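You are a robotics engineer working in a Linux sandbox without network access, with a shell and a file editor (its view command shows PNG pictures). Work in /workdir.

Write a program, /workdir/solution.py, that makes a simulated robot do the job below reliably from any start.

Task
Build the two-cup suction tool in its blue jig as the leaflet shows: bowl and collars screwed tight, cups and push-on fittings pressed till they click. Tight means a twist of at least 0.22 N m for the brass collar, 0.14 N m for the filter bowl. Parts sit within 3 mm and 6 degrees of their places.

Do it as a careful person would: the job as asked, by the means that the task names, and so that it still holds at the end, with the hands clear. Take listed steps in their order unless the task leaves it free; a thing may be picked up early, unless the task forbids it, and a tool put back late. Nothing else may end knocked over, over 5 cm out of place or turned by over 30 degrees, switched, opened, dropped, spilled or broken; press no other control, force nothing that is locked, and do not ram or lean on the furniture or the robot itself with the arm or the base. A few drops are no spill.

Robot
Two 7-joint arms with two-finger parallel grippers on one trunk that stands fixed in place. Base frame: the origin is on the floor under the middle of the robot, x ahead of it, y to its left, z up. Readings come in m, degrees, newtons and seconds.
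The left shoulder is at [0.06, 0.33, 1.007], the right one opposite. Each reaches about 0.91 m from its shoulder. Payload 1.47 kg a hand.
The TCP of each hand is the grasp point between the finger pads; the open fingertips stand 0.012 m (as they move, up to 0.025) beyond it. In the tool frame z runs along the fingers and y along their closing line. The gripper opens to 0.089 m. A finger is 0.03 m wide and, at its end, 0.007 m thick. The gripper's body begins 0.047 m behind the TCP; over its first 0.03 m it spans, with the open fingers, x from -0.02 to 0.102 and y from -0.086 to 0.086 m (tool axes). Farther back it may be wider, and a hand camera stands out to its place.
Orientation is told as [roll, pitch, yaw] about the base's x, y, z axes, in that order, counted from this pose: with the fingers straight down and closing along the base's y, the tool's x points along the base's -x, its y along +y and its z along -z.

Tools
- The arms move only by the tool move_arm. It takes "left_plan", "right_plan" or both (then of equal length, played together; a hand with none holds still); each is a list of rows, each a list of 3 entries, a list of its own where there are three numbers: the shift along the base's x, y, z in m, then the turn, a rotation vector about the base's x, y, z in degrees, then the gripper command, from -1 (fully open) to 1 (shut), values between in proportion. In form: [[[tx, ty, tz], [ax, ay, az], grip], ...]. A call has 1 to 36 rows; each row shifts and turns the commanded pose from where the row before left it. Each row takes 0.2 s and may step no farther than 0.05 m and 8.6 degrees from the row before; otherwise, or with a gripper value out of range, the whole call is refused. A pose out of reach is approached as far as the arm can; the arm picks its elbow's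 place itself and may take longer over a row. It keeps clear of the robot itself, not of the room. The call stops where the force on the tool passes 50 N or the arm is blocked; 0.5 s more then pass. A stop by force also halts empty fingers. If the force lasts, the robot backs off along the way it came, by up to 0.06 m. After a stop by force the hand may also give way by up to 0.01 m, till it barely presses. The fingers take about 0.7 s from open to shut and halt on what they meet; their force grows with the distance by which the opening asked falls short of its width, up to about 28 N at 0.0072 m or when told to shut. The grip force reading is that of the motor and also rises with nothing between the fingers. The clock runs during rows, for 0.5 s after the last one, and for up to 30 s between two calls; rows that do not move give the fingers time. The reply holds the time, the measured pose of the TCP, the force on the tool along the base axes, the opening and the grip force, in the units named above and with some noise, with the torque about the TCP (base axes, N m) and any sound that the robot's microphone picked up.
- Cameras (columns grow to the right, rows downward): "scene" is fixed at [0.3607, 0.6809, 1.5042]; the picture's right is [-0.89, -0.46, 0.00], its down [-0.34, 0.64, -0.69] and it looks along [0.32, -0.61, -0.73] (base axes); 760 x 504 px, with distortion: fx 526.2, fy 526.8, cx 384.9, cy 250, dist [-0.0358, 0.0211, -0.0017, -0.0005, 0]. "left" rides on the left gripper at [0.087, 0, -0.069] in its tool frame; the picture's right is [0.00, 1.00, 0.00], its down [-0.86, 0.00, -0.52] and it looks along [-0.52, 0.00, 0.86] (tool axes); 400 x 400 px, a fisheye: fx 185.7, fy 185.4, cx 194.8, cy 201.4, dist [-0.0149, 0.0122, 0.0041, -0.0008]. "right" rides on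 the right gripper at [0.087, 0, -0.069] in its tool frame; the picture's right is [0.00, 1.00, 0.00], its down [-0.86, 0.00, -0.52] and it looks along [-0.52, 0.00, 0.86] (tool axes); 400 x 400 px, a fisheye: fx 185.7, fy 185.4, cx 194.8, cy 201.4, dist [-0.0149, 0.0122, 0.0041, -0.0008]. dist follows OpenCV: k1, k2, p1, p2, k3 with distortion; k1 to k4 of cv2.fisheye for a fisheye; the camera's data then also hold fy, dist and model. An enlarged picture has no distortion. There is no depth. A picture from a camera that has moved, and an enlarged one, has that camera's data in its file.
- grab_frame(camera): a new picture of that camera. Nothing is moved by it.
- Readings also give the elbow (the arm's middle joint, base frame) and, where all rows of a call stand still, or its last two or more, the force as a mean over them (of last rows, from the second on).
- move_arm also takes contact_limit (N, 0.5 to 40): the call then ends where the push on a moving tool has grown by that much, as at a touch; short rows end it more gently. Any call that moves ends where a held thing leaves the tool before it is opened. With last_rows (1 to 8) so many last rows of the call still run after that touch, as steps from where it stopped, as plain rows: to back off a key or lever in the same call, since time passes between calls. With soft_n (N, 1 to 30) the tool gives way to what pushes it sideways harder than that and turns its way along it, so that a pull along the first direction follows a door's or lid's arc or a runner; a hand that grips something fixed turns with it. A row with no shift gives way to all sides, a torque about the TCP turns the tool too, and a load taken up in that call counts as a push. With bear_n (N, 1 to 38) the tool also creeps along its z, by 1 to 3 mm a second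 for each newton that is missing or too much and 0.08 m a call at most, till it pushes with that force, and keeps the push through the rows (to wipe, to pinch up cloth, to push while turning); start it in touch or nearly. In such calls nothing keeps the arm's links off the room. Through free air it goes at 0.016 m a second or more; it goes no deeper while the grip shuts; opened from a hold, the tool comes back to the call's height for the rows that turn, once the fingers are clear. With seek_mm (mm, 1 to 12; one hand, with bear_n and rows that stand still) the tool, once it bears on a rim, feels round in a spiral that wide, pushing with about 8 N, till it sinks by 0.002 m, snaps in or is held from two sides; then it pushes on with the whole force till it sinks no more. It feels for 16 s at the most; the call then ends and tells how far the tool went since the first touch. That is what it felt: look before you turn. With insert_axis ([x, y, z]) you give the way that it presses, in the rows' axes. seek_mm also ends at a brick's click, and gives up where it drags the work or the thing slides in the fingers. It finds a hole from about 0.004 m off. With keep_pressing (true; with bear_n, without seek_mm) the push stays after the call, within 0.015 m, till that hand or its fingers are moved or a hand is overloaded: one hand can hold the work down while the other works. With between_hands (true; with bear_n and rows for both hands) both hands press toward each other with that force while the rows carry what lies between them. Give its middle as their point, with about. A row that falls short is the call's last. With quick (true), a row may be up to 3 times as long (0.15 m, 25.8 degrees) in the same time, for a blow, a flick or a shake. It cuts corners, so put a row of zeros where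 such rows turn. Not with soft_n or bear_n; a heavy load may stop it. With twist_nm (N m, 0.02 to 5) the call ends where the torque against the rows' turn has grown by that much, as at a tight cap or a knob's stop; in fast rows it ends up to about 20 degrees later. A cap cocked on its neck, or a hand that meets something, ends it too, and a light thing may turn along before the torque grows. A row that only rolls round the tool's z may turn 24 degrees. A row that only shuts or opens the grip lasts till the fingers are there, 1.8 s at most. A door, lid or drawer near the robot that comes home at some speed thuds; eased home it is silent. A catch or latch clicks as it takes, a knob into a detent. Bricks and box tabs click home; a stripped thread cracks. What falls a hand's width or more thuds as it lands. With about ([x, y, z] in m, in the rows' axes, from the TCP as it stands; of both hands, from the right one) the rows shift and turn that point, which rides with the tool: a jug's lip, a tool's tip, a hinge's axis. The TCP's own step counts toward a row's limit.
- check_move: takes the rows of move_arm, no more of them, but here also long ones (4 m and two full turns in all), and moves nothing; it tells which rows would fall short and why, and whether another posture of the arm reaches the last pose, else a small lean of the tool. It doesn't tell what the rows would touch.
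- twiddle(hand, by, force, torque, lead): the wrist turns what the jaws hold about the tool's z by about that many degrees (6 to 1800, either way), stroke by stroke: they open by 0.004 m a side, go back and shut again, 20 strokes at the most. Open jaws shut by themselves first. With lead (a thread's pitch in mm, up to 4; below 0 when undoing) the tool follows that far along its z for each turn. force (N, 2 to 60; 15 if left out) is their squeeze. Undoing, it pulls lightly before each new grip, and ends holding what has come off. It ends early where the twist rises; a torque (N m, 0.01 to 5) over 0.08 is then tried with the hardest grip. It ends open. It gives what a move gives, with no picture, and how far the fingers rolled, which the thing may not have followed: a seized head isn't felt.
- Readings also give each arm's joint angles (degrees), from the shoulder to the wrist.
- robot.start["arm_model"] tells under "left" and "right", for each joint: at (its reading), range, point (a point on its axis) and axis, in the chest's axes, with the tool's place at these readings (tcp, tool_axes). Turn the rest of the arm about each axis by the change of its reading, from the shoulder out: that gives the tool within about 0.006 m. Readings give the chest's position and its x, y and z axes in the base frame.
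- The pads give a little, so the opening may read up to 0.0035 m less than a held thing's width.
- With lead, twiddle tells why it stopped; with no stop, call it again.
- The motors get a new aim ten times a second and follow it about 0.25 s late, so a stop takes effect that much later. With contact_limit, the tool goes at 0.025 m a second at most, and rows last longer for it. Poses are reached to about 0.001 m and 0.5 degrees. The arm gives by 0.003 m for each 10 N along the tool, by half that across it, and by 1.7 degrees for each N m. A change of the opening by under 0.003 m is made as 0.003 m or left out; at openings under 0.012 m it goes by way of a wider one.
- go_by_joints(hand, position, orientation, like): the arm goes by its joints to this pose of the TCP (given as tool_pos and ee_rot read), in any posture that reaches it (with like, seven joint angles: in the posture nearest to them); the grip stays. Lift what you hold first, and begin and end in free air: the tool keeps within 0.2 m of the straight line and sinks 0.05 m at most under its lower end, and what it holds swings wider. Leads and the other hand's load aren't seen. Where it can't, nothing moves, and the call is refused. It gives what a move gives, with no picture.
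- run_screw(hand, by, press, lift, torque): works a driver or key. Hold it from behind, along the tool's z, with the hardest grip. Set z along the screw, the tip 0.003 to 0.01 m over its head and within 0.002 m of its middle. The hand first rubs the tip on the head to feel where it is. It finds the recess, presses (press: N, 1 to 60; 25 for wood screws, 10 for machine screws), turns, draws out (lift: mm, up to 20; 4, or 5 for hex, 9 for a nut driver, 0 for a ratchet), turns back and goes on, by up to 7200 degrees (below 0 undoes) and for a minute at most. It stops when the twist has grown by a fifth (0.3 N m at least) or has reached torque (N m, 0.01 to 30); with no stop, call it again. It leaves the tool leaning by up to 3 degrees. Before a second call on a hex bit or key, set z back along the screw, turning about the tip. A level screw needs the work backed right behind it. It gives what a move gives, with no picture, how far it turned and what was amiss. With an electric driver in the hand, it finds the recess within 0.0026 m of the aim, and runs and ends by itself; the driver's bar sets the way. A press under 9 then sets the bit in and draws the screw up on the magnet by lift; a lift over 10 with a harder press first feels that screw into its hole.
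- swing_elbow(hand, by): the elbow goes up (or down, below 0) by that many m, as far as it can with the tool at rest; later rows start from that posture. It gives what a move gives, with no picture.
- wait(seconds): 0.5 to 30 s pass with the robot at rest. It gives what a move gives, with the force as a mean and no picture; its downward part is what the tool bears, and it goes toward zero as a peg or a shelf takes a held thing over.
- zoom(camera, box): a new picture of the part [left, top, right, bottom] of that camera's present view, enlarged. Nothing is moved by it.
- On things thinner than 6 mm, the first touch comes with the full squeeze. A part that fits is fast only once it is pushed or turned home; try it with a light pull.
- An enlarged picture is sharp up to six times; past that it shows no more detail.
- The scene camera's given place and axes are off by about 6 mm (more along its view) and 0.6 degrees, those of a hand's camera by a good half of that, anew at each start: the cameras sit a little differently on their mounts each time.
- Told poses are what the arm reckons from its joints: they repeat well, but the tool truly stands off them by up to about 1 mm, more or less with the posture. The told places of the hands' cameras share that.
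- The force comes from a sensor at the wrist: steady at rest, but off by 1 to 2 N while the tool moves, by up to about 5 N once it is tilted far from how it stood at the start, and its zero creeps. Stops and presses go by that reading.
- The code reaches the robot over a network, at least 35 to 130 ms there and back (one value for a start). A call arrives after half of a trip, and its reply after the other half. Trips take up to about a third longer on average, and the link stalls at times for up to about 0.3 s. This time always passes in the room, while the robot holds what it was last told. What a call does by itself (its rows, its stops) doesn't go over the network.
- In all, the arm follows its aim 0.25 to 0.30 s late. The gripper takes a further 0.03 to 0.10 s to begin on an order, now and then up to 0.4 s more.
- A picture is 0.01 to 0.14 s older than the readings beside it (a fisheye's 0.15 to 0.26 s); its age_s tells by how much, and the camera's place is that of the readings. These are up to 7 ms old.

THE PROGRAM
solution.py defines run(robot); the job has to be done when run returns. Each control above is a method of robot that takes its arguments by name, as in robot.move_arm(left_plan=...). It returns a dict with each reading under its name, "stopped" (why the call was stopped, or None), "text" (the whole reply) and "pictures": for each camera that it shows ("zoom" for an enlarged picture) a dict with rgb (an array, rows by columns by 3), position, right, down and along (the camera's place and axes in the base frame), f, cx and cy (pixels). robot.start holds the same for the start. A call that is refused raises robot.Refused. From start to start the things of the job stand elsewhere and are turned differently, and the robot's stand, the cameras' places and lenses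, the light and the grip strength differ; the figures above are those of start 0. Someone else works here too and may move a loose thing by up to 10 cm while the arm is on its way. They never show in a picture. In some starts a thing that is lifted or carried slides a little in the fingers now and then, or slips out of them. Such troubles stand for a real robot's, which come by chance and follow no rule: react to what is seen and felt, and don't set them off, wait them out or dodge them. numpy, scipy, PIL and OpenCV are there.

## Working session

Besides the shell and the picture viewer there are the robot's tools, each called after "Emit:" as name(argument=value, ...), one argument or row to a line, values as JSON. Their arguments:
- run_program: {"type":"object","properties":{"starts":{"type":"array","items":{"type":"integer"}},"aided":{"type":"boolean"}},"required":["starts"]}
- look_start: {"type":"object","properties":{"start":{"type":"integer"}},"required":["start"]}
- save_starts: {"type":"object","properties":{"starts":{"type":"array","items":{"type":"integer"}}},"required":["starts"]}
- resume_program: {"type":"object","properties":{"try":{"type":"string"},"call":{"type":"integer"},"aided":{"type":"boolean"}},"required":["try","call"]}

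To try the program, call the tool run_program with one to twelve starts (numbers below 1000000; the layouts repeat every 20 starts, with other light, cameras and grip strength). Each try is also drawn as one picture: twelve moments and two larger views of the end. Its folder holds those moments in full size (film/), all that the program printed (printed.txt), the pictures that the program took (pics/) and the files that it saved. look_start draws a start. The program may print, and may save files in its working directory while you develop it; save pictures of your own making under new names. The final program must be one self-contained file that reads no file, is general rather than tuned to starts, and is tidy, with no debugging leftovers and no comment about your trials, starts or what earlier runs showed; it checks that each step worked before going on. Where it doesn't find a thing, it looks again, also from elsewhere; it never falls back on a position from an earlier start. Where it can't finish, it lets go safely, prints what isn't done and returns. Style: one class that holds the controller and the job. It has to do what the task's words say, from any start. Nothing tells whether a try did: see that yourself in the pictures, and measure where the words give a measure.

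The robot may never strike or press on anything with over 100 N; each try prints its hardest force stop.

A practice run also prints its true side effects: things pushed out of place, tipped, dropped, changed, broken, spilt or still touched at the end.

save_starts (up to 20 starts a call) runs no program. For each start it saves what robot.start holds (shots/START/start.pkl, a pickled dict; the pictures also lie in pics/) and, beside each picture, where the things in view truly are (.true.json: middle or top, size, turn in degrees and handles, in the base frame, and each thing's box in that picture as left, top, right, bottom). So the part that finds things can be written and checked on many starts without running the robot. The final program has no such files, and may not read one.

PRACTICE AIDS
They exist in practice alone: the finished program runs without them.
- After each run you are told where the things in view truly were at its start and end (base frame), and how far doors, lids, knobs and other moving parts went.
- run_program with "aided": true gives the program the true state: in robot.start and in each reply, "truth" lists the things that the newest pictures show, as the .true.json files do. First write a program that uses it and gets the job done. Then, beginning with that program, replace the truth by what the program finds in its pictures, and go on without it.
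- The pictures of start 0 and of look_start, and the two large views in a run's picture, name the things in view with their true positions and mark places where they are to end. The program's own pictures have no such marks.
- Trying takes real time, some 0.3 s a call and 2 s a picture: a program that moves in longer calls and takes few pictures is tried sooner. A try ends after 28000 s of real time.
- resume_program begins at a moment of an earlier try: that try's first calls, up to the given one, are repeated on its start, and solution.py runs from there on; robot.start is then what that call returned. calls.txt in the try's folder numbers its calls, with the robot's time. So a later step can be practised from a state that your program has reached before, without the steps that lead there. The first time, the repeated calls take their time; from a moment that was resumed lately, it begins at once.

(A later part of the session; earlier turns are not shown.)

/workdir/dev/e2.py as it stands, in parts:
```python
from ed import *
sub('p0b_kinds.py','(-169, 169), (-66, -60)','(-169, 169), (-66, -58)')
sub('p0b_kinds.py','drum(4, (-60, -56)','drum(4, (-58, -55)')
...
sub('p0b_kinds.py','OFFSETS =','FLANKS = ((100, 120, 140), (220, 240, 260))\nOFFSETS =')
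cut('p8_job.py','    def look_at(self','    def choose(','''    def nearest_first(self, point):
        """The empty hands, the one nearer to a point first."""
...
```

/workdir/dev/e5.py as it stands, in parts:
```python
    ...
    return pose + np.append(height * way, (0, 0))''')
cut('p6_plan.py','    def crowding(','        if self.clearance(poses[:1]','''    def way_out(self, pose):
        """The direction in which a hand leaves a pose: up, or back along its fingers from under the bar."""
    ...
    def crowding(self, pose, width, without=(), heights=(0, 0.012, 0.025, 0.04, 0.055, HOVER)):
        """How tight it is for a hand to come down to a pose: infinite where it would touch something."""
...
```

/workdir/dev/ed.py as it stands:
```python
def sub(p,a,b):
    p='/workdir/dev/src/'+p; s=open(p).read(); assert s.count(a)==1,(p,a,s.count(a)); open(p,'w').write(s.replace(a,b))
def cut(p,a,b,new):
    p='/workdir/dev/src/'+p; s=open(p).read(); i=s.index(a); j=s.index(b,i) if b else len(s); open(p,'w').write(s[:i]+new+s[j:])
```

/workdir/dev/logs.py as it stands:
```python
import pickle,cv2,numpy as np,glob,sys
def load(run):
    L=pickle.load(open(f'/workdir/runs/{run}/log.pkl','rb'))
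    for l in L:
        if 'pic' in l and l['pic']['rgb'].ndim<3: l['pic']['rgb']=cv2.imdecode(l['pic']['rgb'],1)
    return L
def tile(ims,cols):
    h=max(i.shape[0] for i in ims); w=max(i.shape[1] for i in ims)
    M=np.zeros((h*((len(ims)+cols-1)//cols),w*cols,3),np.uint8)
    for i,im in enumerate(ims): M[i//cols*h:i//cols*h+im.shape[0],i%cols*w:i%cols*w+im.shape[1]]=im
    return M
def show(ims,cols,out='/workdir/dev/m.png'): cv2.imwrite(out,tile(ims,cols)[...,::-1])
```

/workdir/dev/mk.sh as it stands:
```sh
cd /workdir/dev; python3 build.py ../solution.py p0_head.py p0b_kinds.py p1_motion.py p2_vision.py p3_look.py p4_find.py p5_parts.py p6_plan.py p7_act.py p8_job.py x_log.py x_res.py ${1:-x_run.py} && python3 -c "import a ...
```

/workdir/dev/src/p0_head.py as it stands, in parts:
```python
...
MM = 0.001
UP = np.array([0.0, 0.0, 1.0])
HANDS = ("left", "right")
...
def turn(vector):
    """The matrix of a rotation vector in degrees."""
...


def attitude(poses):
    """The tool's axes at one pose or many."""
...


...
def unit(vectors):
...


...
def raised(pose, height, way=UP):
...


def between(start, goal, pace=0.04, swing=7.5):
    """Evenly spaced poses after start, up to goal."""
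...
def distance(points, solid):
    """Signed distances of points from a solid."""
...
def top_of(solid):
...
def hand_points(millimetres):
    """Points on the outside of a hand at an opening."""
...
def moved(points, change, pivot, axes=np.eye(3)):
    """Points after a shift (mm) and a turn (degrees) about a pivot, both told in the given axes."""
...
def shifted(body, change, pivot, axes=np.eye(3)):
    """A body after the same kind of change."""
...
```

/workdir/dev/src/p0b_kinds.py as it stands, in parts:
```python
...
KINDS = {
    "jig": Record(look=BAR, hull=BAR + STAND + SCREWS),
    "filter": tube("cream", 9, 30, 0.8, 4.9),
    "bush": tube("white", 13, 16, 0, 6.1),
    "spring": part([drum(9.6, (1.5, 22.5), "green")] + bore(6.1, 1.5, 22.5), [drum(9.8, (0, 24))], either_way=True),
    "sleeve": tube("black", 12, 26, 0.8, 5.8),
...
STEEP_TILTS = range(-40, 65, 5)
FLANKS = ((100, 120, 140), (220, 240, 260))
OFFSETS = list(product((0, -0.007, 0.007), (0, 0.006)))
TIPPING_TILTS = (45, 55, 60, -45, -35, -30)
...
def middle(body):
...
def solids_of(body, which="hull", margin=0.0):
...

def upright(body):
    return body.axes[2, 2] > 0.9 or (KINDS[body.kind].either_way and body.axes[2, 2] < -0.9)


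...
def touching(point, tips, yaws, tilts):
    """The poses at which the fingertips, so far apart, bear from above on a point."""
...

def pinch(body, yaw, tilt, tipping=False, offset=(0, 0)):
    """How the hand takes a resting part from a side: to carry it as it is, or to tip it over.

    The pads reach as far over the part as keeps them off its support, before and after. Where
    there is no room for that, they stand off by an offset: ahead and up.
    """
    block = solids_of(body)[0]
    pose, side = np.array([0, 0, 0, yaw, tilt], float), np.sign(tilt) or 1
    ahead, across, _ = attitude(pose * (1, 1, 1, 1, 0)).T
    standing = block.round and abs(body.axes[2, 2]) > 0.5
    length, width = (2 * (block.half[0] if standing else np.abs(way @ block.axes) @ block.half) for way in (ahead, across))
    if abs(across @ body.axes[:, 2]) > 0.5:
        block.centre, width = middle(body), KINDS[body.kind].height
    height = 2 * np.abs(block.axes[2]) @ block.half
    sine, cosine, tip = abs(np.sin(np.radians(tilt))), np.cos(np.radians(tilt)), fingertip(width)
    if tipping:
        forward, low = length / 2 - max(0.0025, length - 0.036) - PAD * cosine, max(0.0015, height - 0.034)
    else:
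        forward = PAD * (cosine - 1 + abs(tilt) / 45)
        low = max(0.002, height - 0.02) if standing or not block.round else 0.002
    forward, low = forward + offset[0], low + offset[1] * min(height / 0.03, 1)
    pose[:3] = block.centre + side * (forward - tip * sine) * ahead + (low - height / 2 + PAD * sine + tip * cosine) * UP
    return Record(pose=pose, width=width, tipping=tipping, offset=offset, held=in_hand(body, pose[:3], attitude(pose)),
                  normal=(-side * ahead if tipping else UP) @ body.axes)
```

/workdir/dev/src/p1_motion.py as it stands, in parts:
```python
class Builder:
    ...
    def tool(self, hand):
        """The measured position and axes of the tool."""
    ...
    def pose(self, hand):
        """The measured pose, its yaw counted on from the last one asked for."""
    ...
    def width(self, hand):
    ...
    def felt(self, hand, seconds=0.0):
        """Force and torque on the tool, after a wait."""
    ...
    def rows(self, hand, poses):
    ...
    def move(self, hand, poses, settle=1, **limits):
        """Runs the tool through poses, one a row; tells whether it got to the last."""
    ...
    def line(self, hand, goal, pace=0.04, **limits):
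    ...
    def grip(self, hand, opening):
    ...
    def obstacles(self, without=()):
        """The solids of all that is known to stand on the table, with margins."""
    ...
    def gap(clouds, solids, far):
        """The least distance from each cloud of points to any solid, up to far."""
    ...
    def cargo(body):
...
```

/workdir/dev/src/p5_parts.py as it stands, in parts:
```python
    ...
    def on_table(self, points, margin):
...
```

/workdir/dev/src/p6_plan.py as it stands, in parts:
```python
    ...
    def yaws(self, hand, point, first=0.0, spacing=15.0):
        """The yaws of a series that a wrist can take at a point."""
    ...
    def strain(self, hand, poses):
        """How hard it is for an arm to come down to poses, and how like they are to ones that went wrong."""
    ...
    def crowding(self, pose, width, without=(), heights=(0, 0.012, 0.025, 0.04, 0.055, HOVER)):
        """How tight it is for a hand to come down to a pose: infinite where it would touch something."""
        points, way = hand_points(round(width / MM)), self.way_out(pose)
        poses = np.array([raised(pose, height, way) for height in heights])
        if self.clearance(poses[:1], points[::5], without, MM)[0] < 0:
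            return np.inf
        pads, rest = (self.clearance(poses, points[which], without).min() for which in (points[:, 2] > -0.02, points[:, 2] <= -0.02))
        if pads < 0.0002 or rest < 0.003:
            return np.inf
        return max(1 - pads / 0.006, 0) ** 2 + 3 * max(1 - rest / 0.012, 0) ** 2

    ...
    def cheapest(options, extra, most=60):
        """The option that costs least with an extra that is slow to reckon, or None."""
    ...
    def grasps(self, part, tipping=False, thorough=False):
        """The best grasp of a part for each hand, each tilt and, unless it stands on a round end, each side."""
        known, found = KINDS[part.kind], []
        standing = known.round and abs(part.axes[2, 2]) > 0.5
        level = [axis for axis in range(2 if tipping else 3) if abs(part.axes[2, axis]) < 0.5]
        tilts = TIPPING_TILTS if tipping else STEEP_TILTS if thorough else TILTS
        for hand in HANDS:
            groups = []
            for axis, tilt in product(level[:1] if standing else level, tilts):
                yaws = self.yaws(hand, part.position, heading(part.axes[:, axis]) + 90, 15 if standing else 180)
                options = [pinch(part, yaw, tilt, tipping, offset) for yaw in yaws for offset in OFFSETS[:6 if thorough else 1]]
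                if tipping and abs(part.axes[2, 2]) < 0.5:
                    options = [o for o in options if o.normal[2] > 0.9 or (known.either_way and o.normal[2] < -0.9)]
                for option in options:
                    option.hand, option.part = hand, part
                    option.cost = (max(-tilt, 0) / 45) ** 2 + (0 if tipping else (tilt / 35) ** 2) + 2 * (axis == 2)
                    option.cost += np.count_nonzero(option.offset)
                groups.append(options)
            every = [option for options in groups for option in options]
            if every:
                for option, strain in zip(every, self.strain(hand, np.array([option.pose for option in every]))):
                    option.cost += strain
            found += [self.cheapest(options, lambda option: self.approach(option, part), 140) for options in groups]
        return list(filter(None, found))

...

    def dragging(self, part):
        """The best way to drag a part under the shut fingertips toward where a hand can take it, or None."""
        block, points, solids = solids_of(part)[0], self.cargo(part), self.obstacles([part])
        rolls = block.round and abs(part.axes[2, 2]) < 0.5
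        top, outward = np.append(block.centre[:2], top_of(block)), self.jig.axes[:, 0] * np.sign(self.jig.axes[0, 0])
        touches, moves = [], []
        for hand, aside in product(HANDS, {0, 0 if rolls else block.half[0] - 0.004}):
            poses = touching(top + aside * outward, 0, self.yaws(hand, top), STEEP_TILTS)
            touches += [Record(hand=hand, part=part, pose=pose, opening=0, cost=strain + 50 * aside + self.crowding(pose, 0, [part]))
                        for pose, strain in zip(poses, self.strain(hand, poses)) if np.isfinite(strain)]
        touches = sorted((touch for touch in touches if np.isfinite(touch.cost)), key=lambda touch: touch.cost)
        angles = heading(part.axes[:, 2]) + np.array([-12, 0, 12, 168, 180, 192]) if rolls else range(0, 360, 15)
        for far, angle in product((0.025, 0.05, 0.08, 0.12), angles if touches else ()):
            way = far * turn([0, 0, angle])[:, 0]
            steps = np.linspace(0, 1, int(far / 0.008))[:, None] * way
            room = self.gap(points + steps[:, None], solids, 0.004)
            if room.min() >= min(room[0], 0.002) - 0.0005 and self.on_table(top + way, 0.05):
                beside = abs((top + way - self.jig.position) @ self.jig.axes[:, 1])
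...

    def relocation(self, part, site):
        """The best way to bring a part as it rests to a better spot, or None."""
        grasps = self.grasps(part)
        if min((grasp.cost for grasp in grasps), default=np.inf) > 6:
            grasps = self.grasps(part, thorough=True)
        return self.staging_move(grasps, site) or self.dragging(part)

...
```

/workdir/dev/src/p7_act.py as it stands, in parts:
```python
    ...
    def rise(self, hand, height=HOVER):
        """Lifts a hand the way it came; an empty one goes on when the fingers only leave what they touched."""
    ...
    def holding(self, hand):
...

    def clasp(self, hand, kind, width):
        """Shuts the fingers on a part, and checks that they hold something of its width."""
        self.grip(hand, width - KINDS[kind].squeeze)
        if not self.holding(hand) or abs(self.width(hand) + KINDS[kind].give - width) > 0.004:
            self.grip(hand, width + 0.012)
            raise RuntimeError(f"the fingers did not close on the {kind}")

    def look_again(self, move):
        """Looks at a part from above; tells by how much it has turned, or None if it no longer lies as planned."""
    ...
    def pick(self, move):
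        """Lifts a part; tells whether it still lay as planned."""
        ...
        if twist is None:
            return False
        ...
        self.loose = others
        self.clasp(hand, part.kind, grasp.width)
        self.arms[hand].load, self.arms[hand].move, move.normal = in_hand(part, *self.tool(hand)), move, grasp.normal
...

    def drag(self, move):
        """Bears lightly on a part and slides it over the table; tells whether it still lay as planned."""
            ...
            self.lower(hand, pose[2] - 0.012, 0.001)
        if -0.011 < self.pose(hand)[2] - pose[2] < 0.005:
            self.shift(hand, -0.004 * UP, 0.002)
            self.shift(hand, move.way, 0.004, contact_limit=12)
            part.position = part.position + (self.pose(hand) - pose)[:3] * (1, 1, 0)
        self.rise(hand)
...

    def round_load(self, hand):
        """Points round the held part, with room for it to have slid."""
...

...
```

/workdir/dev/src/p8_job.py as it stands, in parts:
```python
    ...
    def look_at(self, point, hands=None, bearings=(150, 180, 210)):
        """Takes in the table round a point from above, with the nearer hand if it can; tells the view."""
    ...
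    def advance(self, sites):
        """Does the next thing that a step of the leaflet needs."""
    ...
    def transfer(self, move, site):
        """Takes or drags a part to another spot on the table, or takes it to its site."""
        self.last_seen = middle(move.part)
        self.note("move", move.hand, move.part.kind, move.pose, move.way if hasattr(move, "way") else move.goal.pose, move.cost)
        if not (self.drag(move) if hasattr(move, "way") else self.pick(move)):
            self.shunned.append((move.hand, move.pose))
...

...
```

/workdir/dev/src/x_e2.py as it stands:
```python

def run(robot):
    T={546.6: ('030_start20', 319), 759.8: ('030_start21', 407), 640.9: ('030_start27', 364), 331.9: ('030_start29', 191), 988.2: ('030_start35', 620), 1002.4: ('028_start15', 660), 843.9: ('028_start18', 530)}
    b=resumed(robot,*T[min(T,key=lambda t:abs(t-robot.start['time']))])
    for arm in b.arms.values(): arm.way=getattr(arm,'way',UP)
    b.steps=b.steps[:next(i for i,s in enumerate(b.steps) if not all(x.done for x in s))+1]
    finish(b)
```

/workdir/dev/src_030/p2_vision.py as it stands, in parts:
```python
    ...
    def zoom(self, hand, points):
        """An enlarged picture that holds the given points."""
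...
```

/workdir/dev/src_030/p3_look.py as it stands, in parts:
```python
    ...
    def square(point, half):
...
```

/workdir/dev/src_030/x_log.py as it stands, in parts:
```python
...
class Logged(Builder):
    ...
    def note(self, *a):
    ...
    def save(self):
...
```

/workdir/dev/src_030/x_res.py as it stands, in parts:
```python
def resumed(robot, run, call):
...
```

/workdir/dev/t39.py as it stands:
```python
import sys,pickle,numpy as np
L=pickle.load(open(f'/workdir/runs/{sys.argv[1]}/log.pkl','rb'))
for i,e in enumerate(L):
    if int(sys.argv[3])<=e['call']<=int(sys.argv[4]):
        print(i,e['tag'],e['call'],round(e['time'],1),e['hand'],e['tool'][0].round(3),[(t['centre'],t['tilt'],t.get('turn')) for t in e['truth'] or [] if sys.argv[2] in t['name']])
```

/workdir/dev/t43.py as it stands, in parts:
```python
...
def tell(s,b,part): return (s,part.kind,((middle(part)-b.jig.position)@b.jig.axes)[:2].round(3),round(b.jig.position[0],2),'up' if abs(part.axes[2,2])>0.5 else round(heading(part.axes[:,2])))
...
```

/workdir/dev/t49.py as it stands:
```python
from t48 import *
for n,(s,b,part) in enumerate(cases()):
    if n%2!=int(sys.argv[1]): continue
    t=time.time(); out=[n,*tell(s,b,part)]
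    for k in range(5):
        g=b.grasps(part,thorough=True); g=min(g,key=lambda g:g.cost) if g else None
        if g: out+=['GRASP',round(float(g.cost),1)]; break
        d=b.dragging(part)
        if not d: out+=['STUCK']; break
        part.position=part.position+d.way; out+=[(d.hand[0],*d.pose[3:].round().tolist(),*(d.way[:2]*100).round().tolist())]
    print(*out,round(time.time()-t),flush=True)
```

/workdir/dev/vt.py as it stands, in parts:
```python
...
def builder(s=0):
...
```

```bash
cd /workdir/runs; for s in 037_start35 038_start15 039_start18; do echo == $s; grep -E "TROUBLE|HUNT|move|STOP|sight|barerr|inspect|MISF" $s/notes.txt | cut -c1-150 | head -16; done
```

```text
== 037_start35
620 988 HUNT silencer [0.708 0.047 0.894]
627 996 inspect silencer 0.0 0.0
631 1001 inspect silencer 0.025 -0.079
643 1016 HUNTED True [([0.705, 0.051, 0.757], 91)]
646 1023 TROUBLE no hand can take the silencer
649 1027 TROUBLE no hand can take the silencer
652 1031 TROUBLE no hand can take the silencer
655 1035 TROUBLE no hand can take the silencer
658 1039 TROUBLE no hand can take the silencer
661 1043 TROUBLE no hand can take the silencer
664 1047 TROUBLE no hand can take the silencer
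667 1051 TROUBLE no hand can take the silencer
== 038_start15
663 1005 TROUBLE no hand can take the sleeve
666 1009 TROUBLE no hand can take the sleeve
669 1012 TROUBLE no hand can take the sleeve
672 1016 TROUBLE no hand can take the sleeve
675 1019 TROUBLE no hand can take the sleeve
678 1023 TROUBLE no hand can take the sleeve
681 1026 MISFIND 6 sleeve bellows cup [ 1.889 61.638  0.   ] 0.455 0.171
681 1026 TROUBLE no hand can take the sleeve
684 1030 TROUBLE no hand can take the sleeve
== 039_start18
530 844 move right spring [  0.771   0.023   0.788 195.     25.   ] [ 0.022 -0.011 -0.   ] 16.343
548 880 move left spring [  0.787   0.013   0.771 163.714  20.   ] [  0.574  -0.118   0.771 140.     20.   ] 11.61
563 907 move left spring [  0.561  -0.108   0.769 140.476  55.   ] [  0.564   0.072   0.772 100.    -35.   ] 3.38
568 942 move right spring [  0.566  -0.13    0.771  51.04  -30.   ] [  0.573  -0.099   0.768 100.     60.   ] 4.237
576 988 move right spring [  0.589  -0.133   0.77  316.8    45.   ] [  0.573  -0.099   0.771 280.    -45.   ] 3.316
594 1052 move left spring [  0.576  -0.118   0.771 159.929  10.   ] [  0.678   0.216   0.853 165.     10.   ] 1.875
607 1081 sight [-0.075  0.     0.   ]
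609 1081 barerr [ 0.2 -0.7]
619 1097 inspect spring 0.633 0.053
```

```bash
cd /workdir/dev; export OMP_NUM_THREADS=1; cat > t52.py <<'E'
from vt import *
from t43 import tell
def state(run,kind):
    S=pickle.load(open(f'/workdir/runs/{run}/states.pkl','rb')); b=builder(int(run.split('start')[1])); vars(b).update(pickle.loads(S[max(S)])); b.note=print
    part=min((p for p in b.loose if p.kind==kind),key=lambda p:np.linalg.norm(middle(p)-b.jig.position)); return b,part
def why(b,part):
    block=solids_of(part)[0]; top=np.append(block.centre[:2],top_of(block)); obs=b.obstacles([part]); rows=[]
    for hand in HANDS:
        poses=touching(top,0,b.yaws(hand,top),range(-60,80,5))
        for p,st in zip(poses,b.strain(hand,poses)):
            if not np.isfinite(st): continue
            pts=hand_points(0); W=p[:3]+pts@attitude(p).T
            D=np.array([distance(W,o) for o in obs]); k,i=np.unravel_index(D.argmin(),D.shape)
            rows.append((round(float(D.min()/MM),1),hand,p[3:].round().tolist(),round(float(st),1),(pts[i]/MM).round().tolist(),((W[i]-b.jig.position)/MM).round().tolist(),float(b.crowding(p,0,[part]))))
    for r in sorted(rows,key=lambda r:-r[0])[:5]: print('  ',r)
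if __name__=='__main__':
  for run,kind in (('037_start35','silencer'),('038_start15','sleeve')):
    b,part=state(run,kind); print(*tell(0,b,part)); why(b,part)
E
python3 t52.py
```

```text
0 silencer [-0.03 -0.04] 0.73 -91
   (-0.6, 'left', [180.0, 75.0], 2.5, [16.0, 7.0, 24.0], [-18.0, -46.0, -10.0], inf)
   (-0.6, 'left', [195.0, 75.0], 1.6, [16.0, 7.0, 24.0], [-16.0, -44.0, -10.0], inf)
   (-0.6, 'right', [180.0, 75.0], 1.8, [16.0, 7.0, 24.0], [-18.0, -46.0, -10.0], inf)
   (-1.0, 'left', [180.0, 70.0], 2.3, [16.0, -7.0, 19.0], [-20.0, -32.0, -9.0], inf)
   (-1.0, 'right', [180.0, 70.0], 1.6, [16.0, -7.0, 19.0], [-20.0, -32.0, -9.0], inf)
0 sleeve [ 0.06 -0.13] 0.73 -88
   (-0.8, 'right', [255.0, 65.0], 0.7, [8.0, -24.0, -24.0], [24.0, -154.0, -0.0], inf)
   (-2.6, 'right', [255.0, 60.0], 0.7, [3.0, -24.0, -24.0], [24.0, -153.0, -2.0], inf)
   (-3.1, 'right', [255.0, 45.0], 0.6, [27.0, -52.0, -47.0], [1.0, -133.0, 38.0], inf)
   (-3.3, 'right', [255.0, 50.0], 0.6, [-8.0, -24.0, -24.0], [25.0, -152.0, -5.0], inf)
   (-3.4, 'right', [255.0, 55.0], 0.6, [-3.0, -24.0, -24.0], [25.0, -152.0, -4.0], inf)
```

```bash
cd /workdir/dev; cat > e6.py <<'E'
from ed import *
sub('p6_plan.py','''        if pads < 0.0002 or rest < 0.003:
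            return np.inf
        return max(1 - pads / 0.006, 0) ** 2 + 3 * max(1 - rest / 0.012, 0) ** 2''','''        if pads < 0.0002 or rest < 0.0005:
            return np.inf
        return max(1 - pads / 0.006, 0) ** 2 + 3 * max(1 - rest / 0.012, 0) ** 2 + 8 * (rest < 0.003)''')
sub('p6_plan.py','''        top, outward = np.append(block.centre[:2], top_of(block)), self.jig.axes[:, 0] * np.sign(self.jig.axes[0, 0])
        touches, moves = [], []
        for hand, aside in product(HANDS, {0, 0 if rolls else block.half[0] - 0.004}):
            poses = touching(top + aside * outward, 0, self.yaws(hand, top), STEEP_TILTS)
            touches += [Record(hand=hand, part=part, pose=pose, opening=0, cost=strain + 50 * aside + self.crowding(pose, 0, [part]))
''','''        top, touches, moves = np.append(block.centre[:2], top_of(block)), [], []
        aside = (block.half[2] - 0.004) * part.axes[:, 2] if rolls else (block.half.min() - 0.003) * self.jig.axes[:, 0]
        if block.round and not rolls:
            aside = (block.half[0] - 0.004) * self.jig.axes[:, 0]
        for hand, side in product(HANDS, (0, -1, 1)):
            poses = touching(top + side * aside, 0, self.yaws(hand, top, spacing=7.5), range(-40, 75, 5))
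            touches += [Record(hand=hand, part=part, pose=pose, opening=0, cost=strain + abs(side) + self.crowding(pose, 0, [part]))
''')
E
python3 e6.py; export OMP_NUM_THREADS=1; cat > t53.py <<'E'
from t52 import *
for run,kind in (('037_start35','silencer'),('038_start15','sleeve')):
    b,part=state(run,kind); t=time.time(); d=b.dragging(part); print(d and (d.hand,d.pose,d.way,d.cost),time.time()-t)
E
python3 t53.py; (python3 t49.py 0 > o0.txt &  python3 t49.py 1 > o1.txt; wait); sort -n o0.txt o1.txt | sed 's/array//g; s/\.0//g' | grep -v "up GRASP\|[0-9] GRASP"
```

```text
None 3.4225070476531982
('right', array([  0.79,  -0.06,   0.79, 262.5 ,  60.  ]), array([ 0.  , -0.12, -0.  ]), np.float64(7.066560430012927)) 2.5383214950561523
1 12 spring [ 0.1  -0.14] 0.73 -171 ('r', 248, 70, -2, -1) ('r', 248, 60, 2, -0) ('r', 240, 70, -2, -1) ('r', 225, 30, 2, -0) GRASP 8 9
3 17 spring [07 01] 0.68 48 STUCK 3
4 15 bush [ 06 -09] 0.73 -90 STUCK 2
5 5 spring [06 04] 0.68 -90 ('l', 172, 10, 2, 12) GRASP 1.3 6
6 14 silencer [-06 -02] 0.63 -90 ('l', 172, 0, -0, 12) GRASP 3.2 15
8 2 filter [06 06] 0.78 -90 ('l', 180, 25, 0, -2) ('l', 172, 25, 0, -2) ('l', 172, 25, -0, 2) ('l', 172, 25, 0, -2) ('l', 172, 25, -0, 2) 14
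10 12 bush [06 01] 0.73 -90 ('l', 165, 15, -0, 5) ('l', 188, 15, 1, 5) ('l', 105, 35, -0, 12) GRASP 2.6 15
11 5 collar [ 07 -05] 0.68 up ('r', 262, 35, 3, -12) GRASP 0.4 16
12 18 spring [06 05] 0.68 90 ('l', 165, 5, 2, 12) GRASP 1.1 6
14 7 bush [07 04] 0.68 -61 ('l', 128, 15, 2, -4) GRASP 1.7 6
15 12 silencer [ 06 -06] 0.73 up ('l', 172, 20, 1, 5) GRASP 5.3 8
17 12 ejector [ 07 -09] 0.73 up ('r', 255, 50, -0, -12) GRASP 0.7 6
19 15 spring [06 02] 0.73 90 STUCK 2
20 12 collar [ 07 -01] 0.73 up ('l', 150, 20, 1, 2) ('l', 165, 20, 1, 5) ('l', 158, 25, 3, 12) GRASP 0.8 20
21 1 filter [06 01] 0.68 up ('l', 210, 15, 0, 5) GRASP 0.8 16
22 10 spring [06 05] 0.68 90 ('l', 165, 5, 2, 12) GRASP 1.1 6
25 17 bush [06 05] 0.68 -85 ('l', 150, 10, 1, 8) ('l', 105, 25, -3, 11) GRASP 0.2 11
28 12 silencer [06 05] 0.73 90 ('l', 165, 10, -0, 2) ('l', 172, 10, 0, -2) ('l', 165, 10, -0, 2) ('l', 172, 10, 0, -2) ('l', 165, 10, -0, 2) 19
29 11 cup [ 07 -0.13] 0.68 up ('r', 262, 60, -0, -12) GRASP 0.2 7
31 18 cup [ 07 -0.15] 0.68 up ('r', 255, 40, -0, -8) GRASP 0.1 7
34 15 silencer [06 0.  ] 0.73 90 STUCK 3
36 11 collar [ 07 -0.12] 0.68 up ('r', 240, 30, 4, -7) GRASP 0.7 16
37 4 spring [08 06] 0.68 -164 ('l', 98, 30, 2, 1) GRASP 3.6 5
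39 2 filter [07 0.11] 0.78 up STUCK 3
40 12 sleeve [ 06 -0.18] 0.73 2 ('r', 225, 30, 5, -1) GRASP 2.3 4
```

```bash
cd /workdir/dev; cat > e7.py <<'E'
from ed import *
sub('p6_plan.py','''        aside = (block.half[2] - 0.004) * part.axes[:, 2] if rolls else (block.half.min() - 0.003) * self.jig.axes[:, 0]
        if block.round and not rolls:
            aside = (block.half[0] - 0.004) * self.jig.axes[:, 0]
''','''        aside = (block.half[2] - 0.004) * part.axes[:, 2] if rolls else (block.half[1] - 0.004) * self.jig.axes[:, 0]
''')
E
python3 e7.py; sh mk.sh x_e2.py
```

```text
2133 ../solution.py
```

Emit:
resume_program(
  try="runs/028_start15",
  call=660,
  aided=true,
)

```text
start 15: the program ran to its end; ended at 1280 s after 132 calls; force stops 0; side effects: none; picture: runs/040_start15/film.png
truly, at the start (base frame, m): guide bush middle [0.6, 0.402, 0.748], turned 19.0 degrees; stem spring middle [0.569, 0.081, 0.752], turned 106.0 degrees; stem sleeve middle [0.821, 0.114, 0.753], turned -69.0 degrees; guide bush middle [0.51, -0.195, 0.748], turned -84.0 degrees; stem spring middle [0.559, -0.244, 0.752], turned 61.0 degrees; stem sleeve middle [0.595, -0.008, 0.753], turned -37.0 degrees; filter element middle [0.53, 0.128, 0.755], turned -21.0 degrees; brass collar middle [0.699, 0.503, 0.746], turned 80.0 degrees; bellows cup middle [0.777, 0.293, 0.752], turned 124.0 degrees; brass collar middle [0.568, -0.182, 0.746], turned 64.0 degrees; bellows cup middle [0.741, -0.153, 0.752], turned -133.0 degrees; filter bowl middle [0.569, 0.484, 0.757], turned 125.0 degrees; vacuum sensor middle [0.59, 0.226, 0.752], turned 166.0 degrees; vacuum ejector middle [0.589, -0.103, 0.753], turned 69.0 degrees; bronze silencer middle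 [0.646, 0.09, 0.749], turned -101.0 degrees
truly, at the end (base frame, m): guide bush middle [0.731, 0.215, 0.814], turned 14.0 degrees; stem spring middle [0.731, 0.214, 0.834], turned 110.0 degrees; stem sleeve middle [0.731, 0.215, 0.859], turned -74.0 degrees; guide bush middle [0.731, -0.035, 0.814], turned -70.0 degrees; stem spring middle [0.731, -0.036, 0.834], turned 59.0 degrees; stem sleeve middle [0.857, -0.034, 0.752], turned -178.0 degrees; filter element middle [0.731, 0.15, 0.83], turned -49.0 degrees; brass collar middle [0.699, 0.503, 0.746], turned 80.0 degrees; bellows cup middle [0.777, 0.293, 0.752], turned 124.0 degrees; brass collar middle [0.568, -0.182, 0.746], turned 64.0 degrees; bellows cup middle [0.741, -0.153, 0.752], turned -133.0 degrees; filter bowl middle [0.73, 0.15, 0.83], turned -52.0 degrees; vacuum sensor middle [0.73, 0.09, 0.824], turned -16.0 degrees; vacuum ejector middle [0.73, 0.03, 0.824], turned -89.0 degrees; bronze silencer middle [0.73, 0.03, 0.846], turned 92.0 degrees
Giving up: no hand can take the sleeve.
Not done: sleeve.
```

```bash
cd /workdir/runs; grep -vE "advance" 040_start15/notes.txt | cut -c1-170 | head -24; cd ../dev; OMP_NUM_THREADS=1 python3 t39.py 040_start15 sleeve 0 2000 | cut -c1-170 | head -14; sed -n 1,16p ../runs/040_start15/calls.txt
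```

```text
660 1002 move right sleeve [  0.784  -0.062   0.788 255.     65.   ] [ 0.03  -0.116 -0.   ] 7.51
675 1037 move right sleeve [  0.787  -0.061   0.788 255.     65.   ] [ 0.016 -0.119 -0.   ] 6.977
689 1069 HUNT sleeve [ 0.804 -0.157  0.752]
695 1076 inspect sleeve 0.256 -0.582
698 1081 inspect sleeve 0.252 46.044
765 1216 HUNTED True [([0.731, 0.215, 0.859], 0), ([0.857, -0.034, 0.752], 90)]
768 1228 MISFIND 25 sleeve vacuum sensor [-11.802  24.919  -6.   ] 0.453 0.25
768 1228 TROUBLE no hand can take the sleeve
771 1235 TROUBLE no hand can take the sleeve
774 1242 TROUBLE no hand can take the sleeve
777 1248 TROUBLE no hand can take the sleeve
780 1254 TROUBLE no hand can take the sleeve
783 1260 TROUBLE no hand can take the sleeve
786 1267 TROUBLE no hand can take the sleeve
789 1274 TROUBLE no hand can take the sleeve
0 look_again 664 1012.3 right [ 0.767 -0.124  0.817] [([0.731, 0.215, 0.859], 0, None), ([0.788, -0.038, 0.752], 90, None)]
1 look_at 675 1037.4 right [ 0.76  -0.169  1.006] [([0.731, 0.215, 0.859], 0, None), ([0.789, -0.037, 0.752], 90, None)]
2 look_again 679 1046.5 right [ 0.77  -0.122  0.818] [([0.731, 0.215, 0.859], 0, None), ([0.789, -0.037, 0.752], 90, None)]
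3 look_at 689 1069.0 right [ 0.748 -0.17   1.005] [([0.731, 0.215, 0.859], 0, None), ([0.857, -0.034, 0.752], 90, None)]
4 look_at 692 1071.8 right [ 0.747 -0.169  1.005] [([0.731, 0.215, 0.859], 0, None), ([0.857, -0.034, 0.752], 90, None)]
5 examine 695 1076.1 right [ 0.66  -0.015  0.976] [([0.731, 0.215, 0.859], 0, None), ([0.857, -0.034, 0.752], 90, None)]
6 examine 698 1080.7 right [ 0.698 -0.102  0.976] [([0.731, 0.215, 0.859], 0, None), ([0.857, -0.034, 0.752], 90, None)]
7 look_at 704 1091.1 left [0.763 0.228 1.005] [([0.731, 0.215, 0.859], 0, None), ([0.857, -0.034, 0.752], 90, None)]
8 look_at 707 1095.7 left [0.765 0.496 1.006] [([0.731, 0.215, 0.859], 0, None), ([0.857, -0.034, 0.752], 90, None)]
9 look_at 710 1099.9 left [0.522 0.485 1.017] [([0.731, 0.215, 0.859], 0, None), ([0.857, -0.034, 0.752], 90, None)]
10 look_at 713 1103.9 left [0.522 0.205 1.017] [([0.731, 0.215, 0.859], 0, None), ([0.857, -0.034, 0.752], 90, None)]
11 look_at 718 1113.0 right [ 0.708 -0.084  1.   ] [([0.731, 0.215, 0.859], 0, None), ([0.857, -0.034, 0.752], 90, None)]
12 look_at 721 1117.6 right [ 0.763 -0.331  1.005] [([0.731, 0.215, 0.859], 0, None), ([0.857, -0.034, 0.752], 90, None)]
13 look_at 724 1121.6 right [ 0.518 -0.331  1.016] [([0.731, 0.215, 0.859], 0, None), ([0.857, -0.034, 0.752], 90, None)]
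1 3.3 s go_by_joints
2 6.7 s go_by_joints
3 6.9 s check_move
4 10.7 s move_arm
5 10.9 s grab_frame
6 11.0 s zoom
7 12.6 s check_move
8 19.9 s move_arm
9 20.0 s zoom
10 20.1 s zoom
11 21.3 s swing_elbow
12 21.4 s check_move
13 26.1 s move_arm
14 26.2 s zoom
15 26.3 s zoom
16 26.5 s check_move
```

```bash
cd /workdir/dev; cat > e8.py <<'E'
from ed import *
sub('p7_act.py','''        if -0.011 < self.pose(hand)[2] - pose[2] < 0.005:
            self.shift(hand, -0.004 * UP, 0.002)
            self.shift(hand, move.way, 0.004, contact_limit=12)
''','''        self.note("drag", (self.pose(hand) - pose)[:3] / MM, self.felt(hand)[0], self.now["stopped"])
        if -0.011 < self.pose(hand)[2] - pose[2] < 0.005:
            self.shift(hand, -0.004 * UP, 0.002)
            self.note("drag", (self.pose(hand) - pose)[:3] / MM, self.felt(hand)[0])
            self.shift(hand, move.way, 0.004, contact_limit=12)
            self.note("drag", (self.pose(hand) - pose)[:3] / MM, self.felt(hand)[0], self.now["stopped"])
''')
E
python3 e8.py; cat > src/x_e1.py <<'E'

class Probe(Logged):
    def shift(self, hand, vector, pace=0.04, **limits):
        if pace == 0.004 and np.linalg.norm(vector) > 0.02:
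            n = 8
            for i in range(n):
                ok = super().shift(hand, vector / n, pace, **limits)
                self.zoom(hand, self.square(self.tool(hand)[0] + 0.02 * self.tool(hand)[1][:, 2], 0.04))
                self.note('step', self.pose(hand), self.felt(hand)[0], ok, [t['centre'] for t in self.truth if 'sleeve' in t['name']])
            return ok
        return super().shift(hand, vector, pace, **limits)
def run(robot):
    b = resumed(robot, '028_start15', 660); b.__class__ = Probe
    for arm in b.arms.values(): arm.way = UP
    sites = b.steps[7]
    b.advance(sites); b.save()
E
sh mk.sh x_e1.py
```

```text
2145 ../solution.py
```

Emit:
resume_program(
  try="runs/028_start15",
  call=660,
  aided=true,
)

```text
start 15: the program ran to its end; ended at 1042 s after 30 calls; force stops 0; side effects: none; picture: runs/041_start15/film.png
truly, at the start (base frame, m): guide bush middle [0.6, 0.402, 0.748], turned 19.0 degrees; stem spring middle [0.569, 0.081, 0.752], turned 106.0 degrees; stem sleeve middle [0.821, 0.114, 0.753], turned -69.0 degrees; guide bush middle [0.51, -0.195, 0.748], turned -84.0 degrees; stem spring middle [0.559, -0.244, 0.752], turned 61.0 degrees; stem sleeve middle [0.595, -0.008, 0.753], turned -37.0 degrees; filter element middle [0.53, 0.128, 0.755], turned -21.0 degrees; brass collar middle [0.699, 0.503, 0.746], turned 80.0 degrees; bellows cup middle [0.777, 0.293, 0.752], turned 124.0 degrees; brass collar middle [0.568, -0.182, 0.746], turned 64.0 degrees; bellows cup middle [0.741, -0.153, 0.752], turned -133.0 degrees; filter bowl middle [0.569, 0.484, 0.757], turned 125.0 degrees; vacuum sensor middle [0.59, 0.226, 0.752], turned 166.0 degrees; vacuum ejector middle [0.589,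 -0.103, 0.753], turned 69.0 degrees; bronze silencer middle [0.646, 0.09, 0.749], turned -101.0 degrees
truly, at the end (base frame, m): guide bush middle [0.731, 0.215, 0.814], turned 14.0 degrees; stem spring middle [0.731, 0.214, 0.834], turned 110.0 degrees; stem sleeve middle [0.731, 0.215, 0.859], turned -74.0 degrees; guide bush middle [0.731, -0.035, 0.814], turned -70.0 degrees; stem spring middle [0.731, -0.036, 0.834], turned 59.0 degrees; stem sleeve middle [0.789, -0.037, 0.752], turned -173.0 degrees; filter element middle [0.731, 0.15, 0.83], turned -49.0 degrees; brass collar middle [0.699, 0.503, 0.746], turned 80.0 degrees; bellows cup middle [0.777, 0.293, 0.752], turned 124.0 degrees; brass collar middle [0.568, -0.182, 0.746], turned 64.0 degrees; bellows cup middle [0.741, -0.153, 0.752], turned -133.0 degrees; filter bowl middle [0.73, 0.15, 0.83], turned -52.0 degrees; vacuum sensor middle [0.73, 0.09, 0.824], turned -16.0 degrees; vacuum ejector middle [0.73, 0.03, 0.824], turned -89.0 degrees; bronze silencer middle [0.73, 0.03, 0.846], turned 92.0 degrees; tool bar middle [0.73, 0.09, 0.825], turned -90.0 degrees
```

```bash
cd /workdir/runs; cat 041_start15/notes.txt | cut -c1-200; cd ../dev; python3 -c "
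from logs import *
L=load('041_start15'); show([cv2.resize(l['pic']['rgb'],(300,300)) for l in L[:4]],4)"
```

```text
660 1002 advance sleeve 5
660 1002 move right sleeve [  0.784  -0.062   0.788 255.     65.   ] [ 0.03  -0.116 -0.   ] 7.51
668 1020 drag [ 0.046 -0.874 -2.   ] [-0.199  0.197  0.899] stopped in row 11 (right hand): the force on the tool changed by as much as was asked; the commanded pose now lies on the row's line, as far
669 1021 drag [ 0.346 -0.974 -2.1  ] [-0.3   -0.004  4.7  ]
671 1023 step [  0.787  -0.078   0.782 254.844  65.001] [-0.199  0.298 -0.101] True [[0.731, 0.215, 0.859], [0.789, -0.037, 0.752]]
673 1024 step [  0.791  -0.092   0.782 254.844  65.001] [-0.099  0.198  0.399] True [[0.731, 0.215, 0.859], [0.789, -0.037, 0.752]]
675 1026 step [  0.794  -0.107   0.782 254.744  65.001] [ 0.001  0.098 -0.101] True [[0.731, 0.215, 0.859], [0.789, -0.037, 0.752]]
677 1028 step [  0.798  -0.121   0.782 254.834  64.902] [-0.099  0.198 -0.101] True [[0.731, 0.215, 0.859], [0.789, -0.037, 0.752]]
679 1029 step [  0.802  -0.135   0.782 254.934  65.002] [ 0.001  0.098 -0.201] True [[0.731, 0.215, 0.859], [0.789, -0.037, 0.752]]
681 1031 step [  0.805  -0.149   0.782 254.844  65.001] [ 0.001  0.198 -0.401] True [[0.731, 0.215, 0.859], [0.789, -0.037, 0.752]]
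683 1033 step [  0.809  -0.165   0.782 254.834  64.902] [ 0.001 -0.002 -0.201] True [[0.731, 0.215, 0.859], [0.789, -0.037, 0.752]]
685 1034 step [  0.812  -0.179   0.782 254.844  65.001] [ 0.001  0.398 -0.001] True [[0.731, 0.215, 0.859], [0.789, -0.037, 0.752]]
685 1034 drag [  28.646 -116.374   -6.3  ] [ 0.001  0.398 -0.001] None
```

View /workdir/dev/m.png

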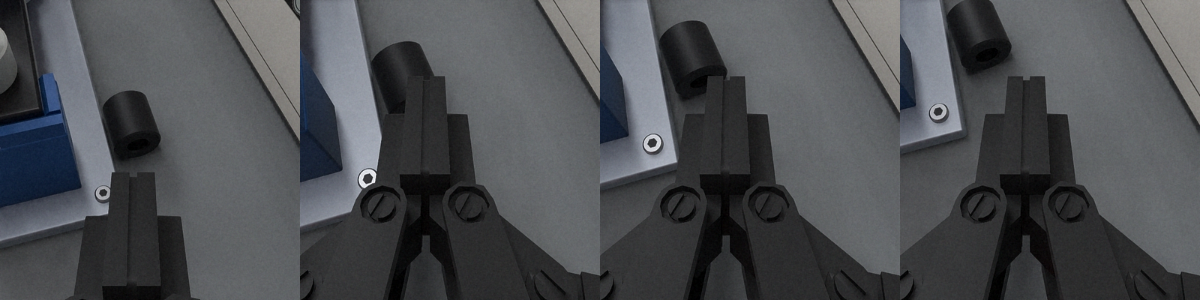

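```bash
cd /workdir/dev; OMP_NUM_THREADS=1 python3 t39.py 039_start18 spring 0 560 | cut -c1-170 | head -4; grep -h "^[0-9]* [0-9]* move" ../runs/0[23]*/notes.txt | grep -E "\] \[ ?-?0\.[0-9]* +-?0\.[0-9]* +-?0\. +\]" | wc -l;  grep -l -E "move.*\] \[ ?-?0\.[0-9]* +-?0\.[0-9]* +-?0\. +\]" ../runs/0[23]*/notes.txt
```

```text
0 look_again 536 857.3 right [0.771 0.023 0.858] [([0.768, 0.023, 0.749], 90, None), ([0.68, -0.035, 0.834], 0, None)]
1 look_at 548 879.9 left [ 0.671 -0.002  1.   ] [([0.79, 0.013, 0.749], 90, None), ([0.68, -0.035, 0.834], 0, None)]
2 look_again 552 885.4 left [0.787 0.012 0.841] [([0.79, 0.013, 0.749], 90, None), ([0.68, -0.035, 0.834], 0, None)]
3 put_down 559 899.3 left [ 0.575 -0.118  0.795] [([0.576, -0.119, 0.771], 89, None), ([0.68, -0.035, 0.834], 0, None)]
4
../runs/028_start2/notes.txt
../runs/034_start29/notes.txt
../runs/039_start18/notes.txt
```

```bash
cd /workdir/dev; grep -E "move" ../runs/034_start29/notes.txt ../runs/028_start2/notes.txt | grep -E "\] \[ ?-?0\.[0-9]* +-?0\.[0-9]* +-?0\. +\]"; OMP_NUM_THREADS=1 python3 t39.py 034_start29 sensor 0 560 | cut -c1-170 | head -4
```

```text
../runs/034_start29/notes.txt:194 335 move left sensor [  0.822   0.046   0.793 150.     30.   ] [-0.049 -0.109  0.   ] 13.22
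../runs/028_start2/notes.txt:70 112 move left bowl [  0.855   0.294   0.801 130.343  45.   ] [-0.01   0.054  0.   ] 5.335
../runs/028_start2/notes.txt:91 155 move left bowl [  0.876   0.316   0.802 154.368  40.   ] [-0.061  0.051  0.   ] 5.252
0 look_at 194 334.9 left [0.731 0.054 1.006] [([0.82, 0.045, 0.752], 90, None)]
1 look_again 198 343.1 left [0.822 0.047 0.862] [([0.82, 0.045, 0.752], 90, None)]
2 look_at 210 371.0 right [ 0.719 -0.081  1.006] [([0.804, 0.057, 0.752], 90, None)]
3 look_again 216 384.2 left [0.803 0.058 0.84 ] [([0.804, 0.057, 0.752], 90, None)]
```

```bash
cd /workdir/dev; cat > e9.py <<'E'
from ed import *
cut('p6_plan.py','    def dragging(','    def relocation(','''    def leanings(self, part):
        """The hands, yaws and tilts in which the shut fingertips best get near a part's top."""
        top, found = np.append(middle(part)[:2], top_of(solids_of(part)[0])), {}
        for hand, aside in product(HANDS, ((0, 0, 0), (0.012, 0, 0), (0, 0.02, 0), (0, -0.02, 0))):
            poses = touching(top + aside, 0, self.yaws(hand, top, spacing=7.5), range(-40, 75, 5))
            for pose, strain in zip(poses, self.strain(hand, poses)):
                if np.isfinite(strain) and not np.isfinite(found.get((hand, *pose[3:]), np.inf)):
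                    found[hand, pose[3], pose[4]] = strain + self.crowding(pose, 0, [part])
        return sorted((key for key in found if np.isfinite(found[key])), key=found.get)[:120]

    def shoving(self, part):
        """The best way to shove a part with the shut fingers toward where a hand can take it, or None."""
        points, solids, leanings = self.cargo(part), self.obstacles([part]), self.leanings(part)
        moves = []
        for far, angle in product((0.025, 0.05, 0.09), range(0, 360, 15) if leanings else ()):
            way = far * turn([0, 0, angle])[:, 0]
            room = self.gap(points + np.linspace(0, 1, 12)[:, None, None] * way, solids, 0.004)
            if room.min() >= min(room[0], 0.002) - 0.0005 and self.on_table(middle(part) + way, 0.05):
                beside = abs((middle(part) + way - self.jig.position) @ self.jig.axes[:, 1])
                moves.append(Record(part=part, way=way, opening=0, cost=20 * far + 50 * max(0.24 - beside, 0)))

        def blocking(touch):
            poses = between(touch.pose, touch.end, 0.008)[::-1]
            cost = self.crowding(touch.pose, 0, [part]) + self.crowding(touch.end, 0, [part])
            return cost if np.isfinite(cost) and all(np.isfinite(self.crowding(p, 0, [part], (0,))) for p in poses) else np.inf

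        def extra(move):
            touches = []
            for hand in {key[0] for key in leanings}:
                poses = np.array([behind(points, unit(move.way), *key[1:], share) for key in leanings if key[0] == hand
                                  for share in (0.15, 0.45, 0.72)])
                ends = raised(poses, 1, move.way + GAP * unit(move.way))
                costs = np.maximum(self.strain(hand, poses), self.strain(hand, ends)) + np.tile((0, 1, 3), len(poses) // 3)
                costs += 4 * (1 - np.abs(attitude(poses)[..., 1] @ unit(move.way)))
                touches += [Record(hand=hand, pose=pose, end=end, cost=cost) for pose, end, cost in zip(poses, ends, costs)]
            touch = self.cheapest(touches, blocking, 150)
            if touch is None:
                return np.inf
            move.hand, move.pose, move.end = touch.hand, touch.pose, touch.end
            moved_on = shifted(part, np.append(move.way / MM, (0, 0, 0)), part.position)
            loose, self.loose = self.loose, [other for other in self.loose if other is not part]
            outlook, self.loose = min([grasp.cost for grasp in self.grasps(moved_on)] + [20]), loose
            return touch.cost / 2 + outlook

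        return self.cheapest(moves, extra, 80)

''')
sub('p6_plan.py','self.dragging(part)','self.shoving(part)')
sub('p0b_kinds.py','PAD = ','GAP = 0.004\nPAD = ')
sub('p0b_kinds.py','def pinch(','''def behind(points, way, yaw, tilt, share):
    """The pose at which the shut fingers stand ready to shove a part's points, down to a share of its height."""
    low, high, across = points[:, 2].min(), points[:, 2].max(), np.cross(UP, way)
    fingers = hand_points(0) @ attitude(np.array([0, 0, 0, yaw, tilt])).T
    level = low + share * (high - low) - fingers[:, 2].min()
    fingers = fingers[fingers[:, 2] + level < high + 0.003]
    place = way * ((points @ way).min() - (fingers @ way).max() - GAP) + across * (points.mean(0) - fingers.mean(0)).dot(across)
    return np.array([*place[:2], level, yaw, tilt])


def pinch(''')
cut('p7_act.py','    def drag(','    def round_load(','''    def shove(self, move):
        """Pushes a part along with the shut fingers; tells whether it lay as planned and has moved."""
        hand, part, before = move.hand, move.part, middle(move.part)
        twist = self.look_again(move)
        pose, end = (raised(pose, 1, middle(part) - before) for pose in (move.pose, move.end))
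        if twist is None or not np.isfinite(self.crowding(pose, move.opening, [part])):
            return False
        self.line(hand, raised(pose, 0.04, self.arms[hand].way))
        if self.line(hand, pose, 0.005, contact_limit=5):
            self.line(hand, end, 0.004, contact_limit=10)
            gone = (self.pose(hand) - pose)[:3] @ unit(move.way)
            part.position = part.position + max(gone - GAP, 0) * unit(move.way)
            self.shift(hand, -min(gone, GAP) * unit(move.way))
        self.rise(hand)
        part.weight = 0.0
        self.look_at(middle(part))
        return np.linalg.norm(middle(part) - before) > 0.01

''')
sub('p8_job.py','self.drag(move)','self.shove(move)')
sub('p8_job.py','Takes or drags','Takes or shoves')
# oblique pinches
sub('p0b_kinds.py','''        block.centre, width = middle(body), KINDS[body.kind].height
''','''        block.centre = middle(body)
        width += (KINDS[body.kind].height - 2 * block.half[2]) * abs(across @ body.axes[:, 2])
''')
sub('p6_plan.py','''                options = [pinch(part, yaw, tilt, tipping, offset) for yaw in yaws for offset in OFFSETS[:6 if thorough else 1]]
''','''                skews = SKEWS if thorough and not standing else (0,)
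                options = [Record(**vars(pinch(part, yaw + skew, tilt, tipping, offset)), skew=skew)
                           for yaw, skew, offset in product(yaws, skews, OFFSETS[:6 if thorough else 1])]
''')
sub('p6_plan.py','option.cost += np.count_nonzero(option.offset)','option.cost += np.count_nonzero(option.offset) + abs(option.skew) / 6')
sub('p0b_kinds.py','OFFSETS =','SKEWS = (0, -15, 15, -30, 30, 45)\nOFFSETS =')
sub('p7_act.py','''    def clasp(self, hand, kind, width):
        """Shuts the fingers on a part, and checks that they hold something of its width."""
        self.grip(hand, width - KINDS[kind].squeeze)
        if not self.holding(hand) or abs(self.width(hand) + KINDS[kind].give - width) > 0.004:
''','''    def clasp(self, hand, kind, width, slack=0.0):
        """Shuts the fingers on a part, and checks that they hold something of its width, or less by a slack."""
        self.grip(hand, width - slack - KINDS[kind].squeeze)
        if not self.holding(hand) or not -0.004 - slack < self.width(hand) + KINDS[kind].give - width < 0.004:
''')
sub('p7_act.py','self.clasp(hand, part.kind, grasp.width)','self.clasp(hand, part.kind, grasp.width, grasp.width - slimmest(part.kind) if move.skew else 0)')
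sub('p0b_kinds.py','def upright(','''def slimmest(kind):
    return min(*KINDS[kind].girth, KINDS[kind].height)


def upright(''')
E
python3 e9.py; export OMP_NUM_THREADS=1; sed -i 's/b.dragging/b.shoving/' t49.py t51.py t53.py; sed -i "s/out+=\['GRASP',round(float(g.cost),1)\]/out+=['GRASP',g.skew,round(float(g.cost),1)]/" t49.py; python3 t53.py; (python3 t49.py 0 > o0.txt &  python3 t49.py 1 > o1.txt; wait); sort -n o0.txt o1.txt | sed 's/array//g; s/\.0//g' | grep -v "up GRASP"
```

```text
None 4.106711387634277
None 9.334078073501587
1 12 spring [ 0.1  -0.14] 0.73 -171 GRASP -30 14.3 1
3 17 spring [07 01] 0.68 48 STUCK 7
4 15 bush [ 06 -09] 0.73 -90 STUCK 5
5 5 spring [06 04] 0.68 -90 ('l', 172, 5, 0, 2) ('l', 180, 5, 0, 5) STUCK 79
6 14 silencer [-06 -02] 0.63 -90 GRASP 15 8 10
7 9 sensor [06 0.12] 0.68 90 GRASP 0 14.7 5
8 2 filter [06 06] 0.78 -90 STUCK 3
9 18 filter [0.15 02] 0.68 152 GRASP 15 4.5 1
10 12 bush [06 01] 0.73 -90 STUCK 10
11 5 collar [ 07 -05] 0.68 up STUCK 15
12 18 spring [06 05] 0.68 90 ('l', 172, 5, 0, 2) ('l', 172, 0, 1, 5) GRASP 0 3.8 59
14 7 bush [07 04] 0.68 -61 GRASP -15 7.8 5
15 12 silencer [ 06 -06] 0.73 up STUCK 6
17 12 ejector [ 07 -09] 0.73 up ('l', 158, 25, 1, -2) ('r', 248, 35, 0, 2) GRASP 45 14.2 44
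18 0 sleeve [06 07] 0.68 90 GRASP 0 10.4 5
19 15 spring [06 02] 0.73 90 STUCK 6
20 12 collar [ 07 -01] 0.73 up STUCK 6
21 1 filter [06 01] 0.68 up STUCK 12
22 10 spring [06 05] 0.68 90 ('l', 172, 5, 0, 2) ('l', 172, 0, 2, 9) GRASP 0 1.1 60
23 11 bush [06 0.12] 0.68 90 GRASP 0 7.5 4
25 17 bush [06 05] 0.68 -85 ('l', 172, 10, 0, 5) GRASP 0 13.3 18
28 12 silencer [06 05] 0.73 90 STUCK 8
29 11 cup [ 07 -0.13] 0.68 up ('r', 262, 40, 4, 4) GRASP 0 1.7 30
31 18 cup [ 07 -0.15] 0.68 up ('r', 262, 50, 4, 2) GRASP 0 0.9 30
32 5 sleeve [ 09 -0.13] 0.68 95 GRASP 15 5.7 3
33 7 spring [ 06 -08] 0.68 -90 GRASP 0 18.4 4
34 15 silencer [06 0.  ] 0.73 90 STUCK 6
35 12 bush [08 0.  ] 0.73 -164 GRASP 0 15.7 2
36 11 collar [ 07 -0.12] 0.68 up STUCK 19
37 4 spring [08 06] 0.68 -164 GRASP -15 17.5 3
39 2 filter [07 0.11] 0.78 up STUCK 3
40 12 sleeve [ 06 -0.18] 0.73 2 GRASP -15 8.1 2
```

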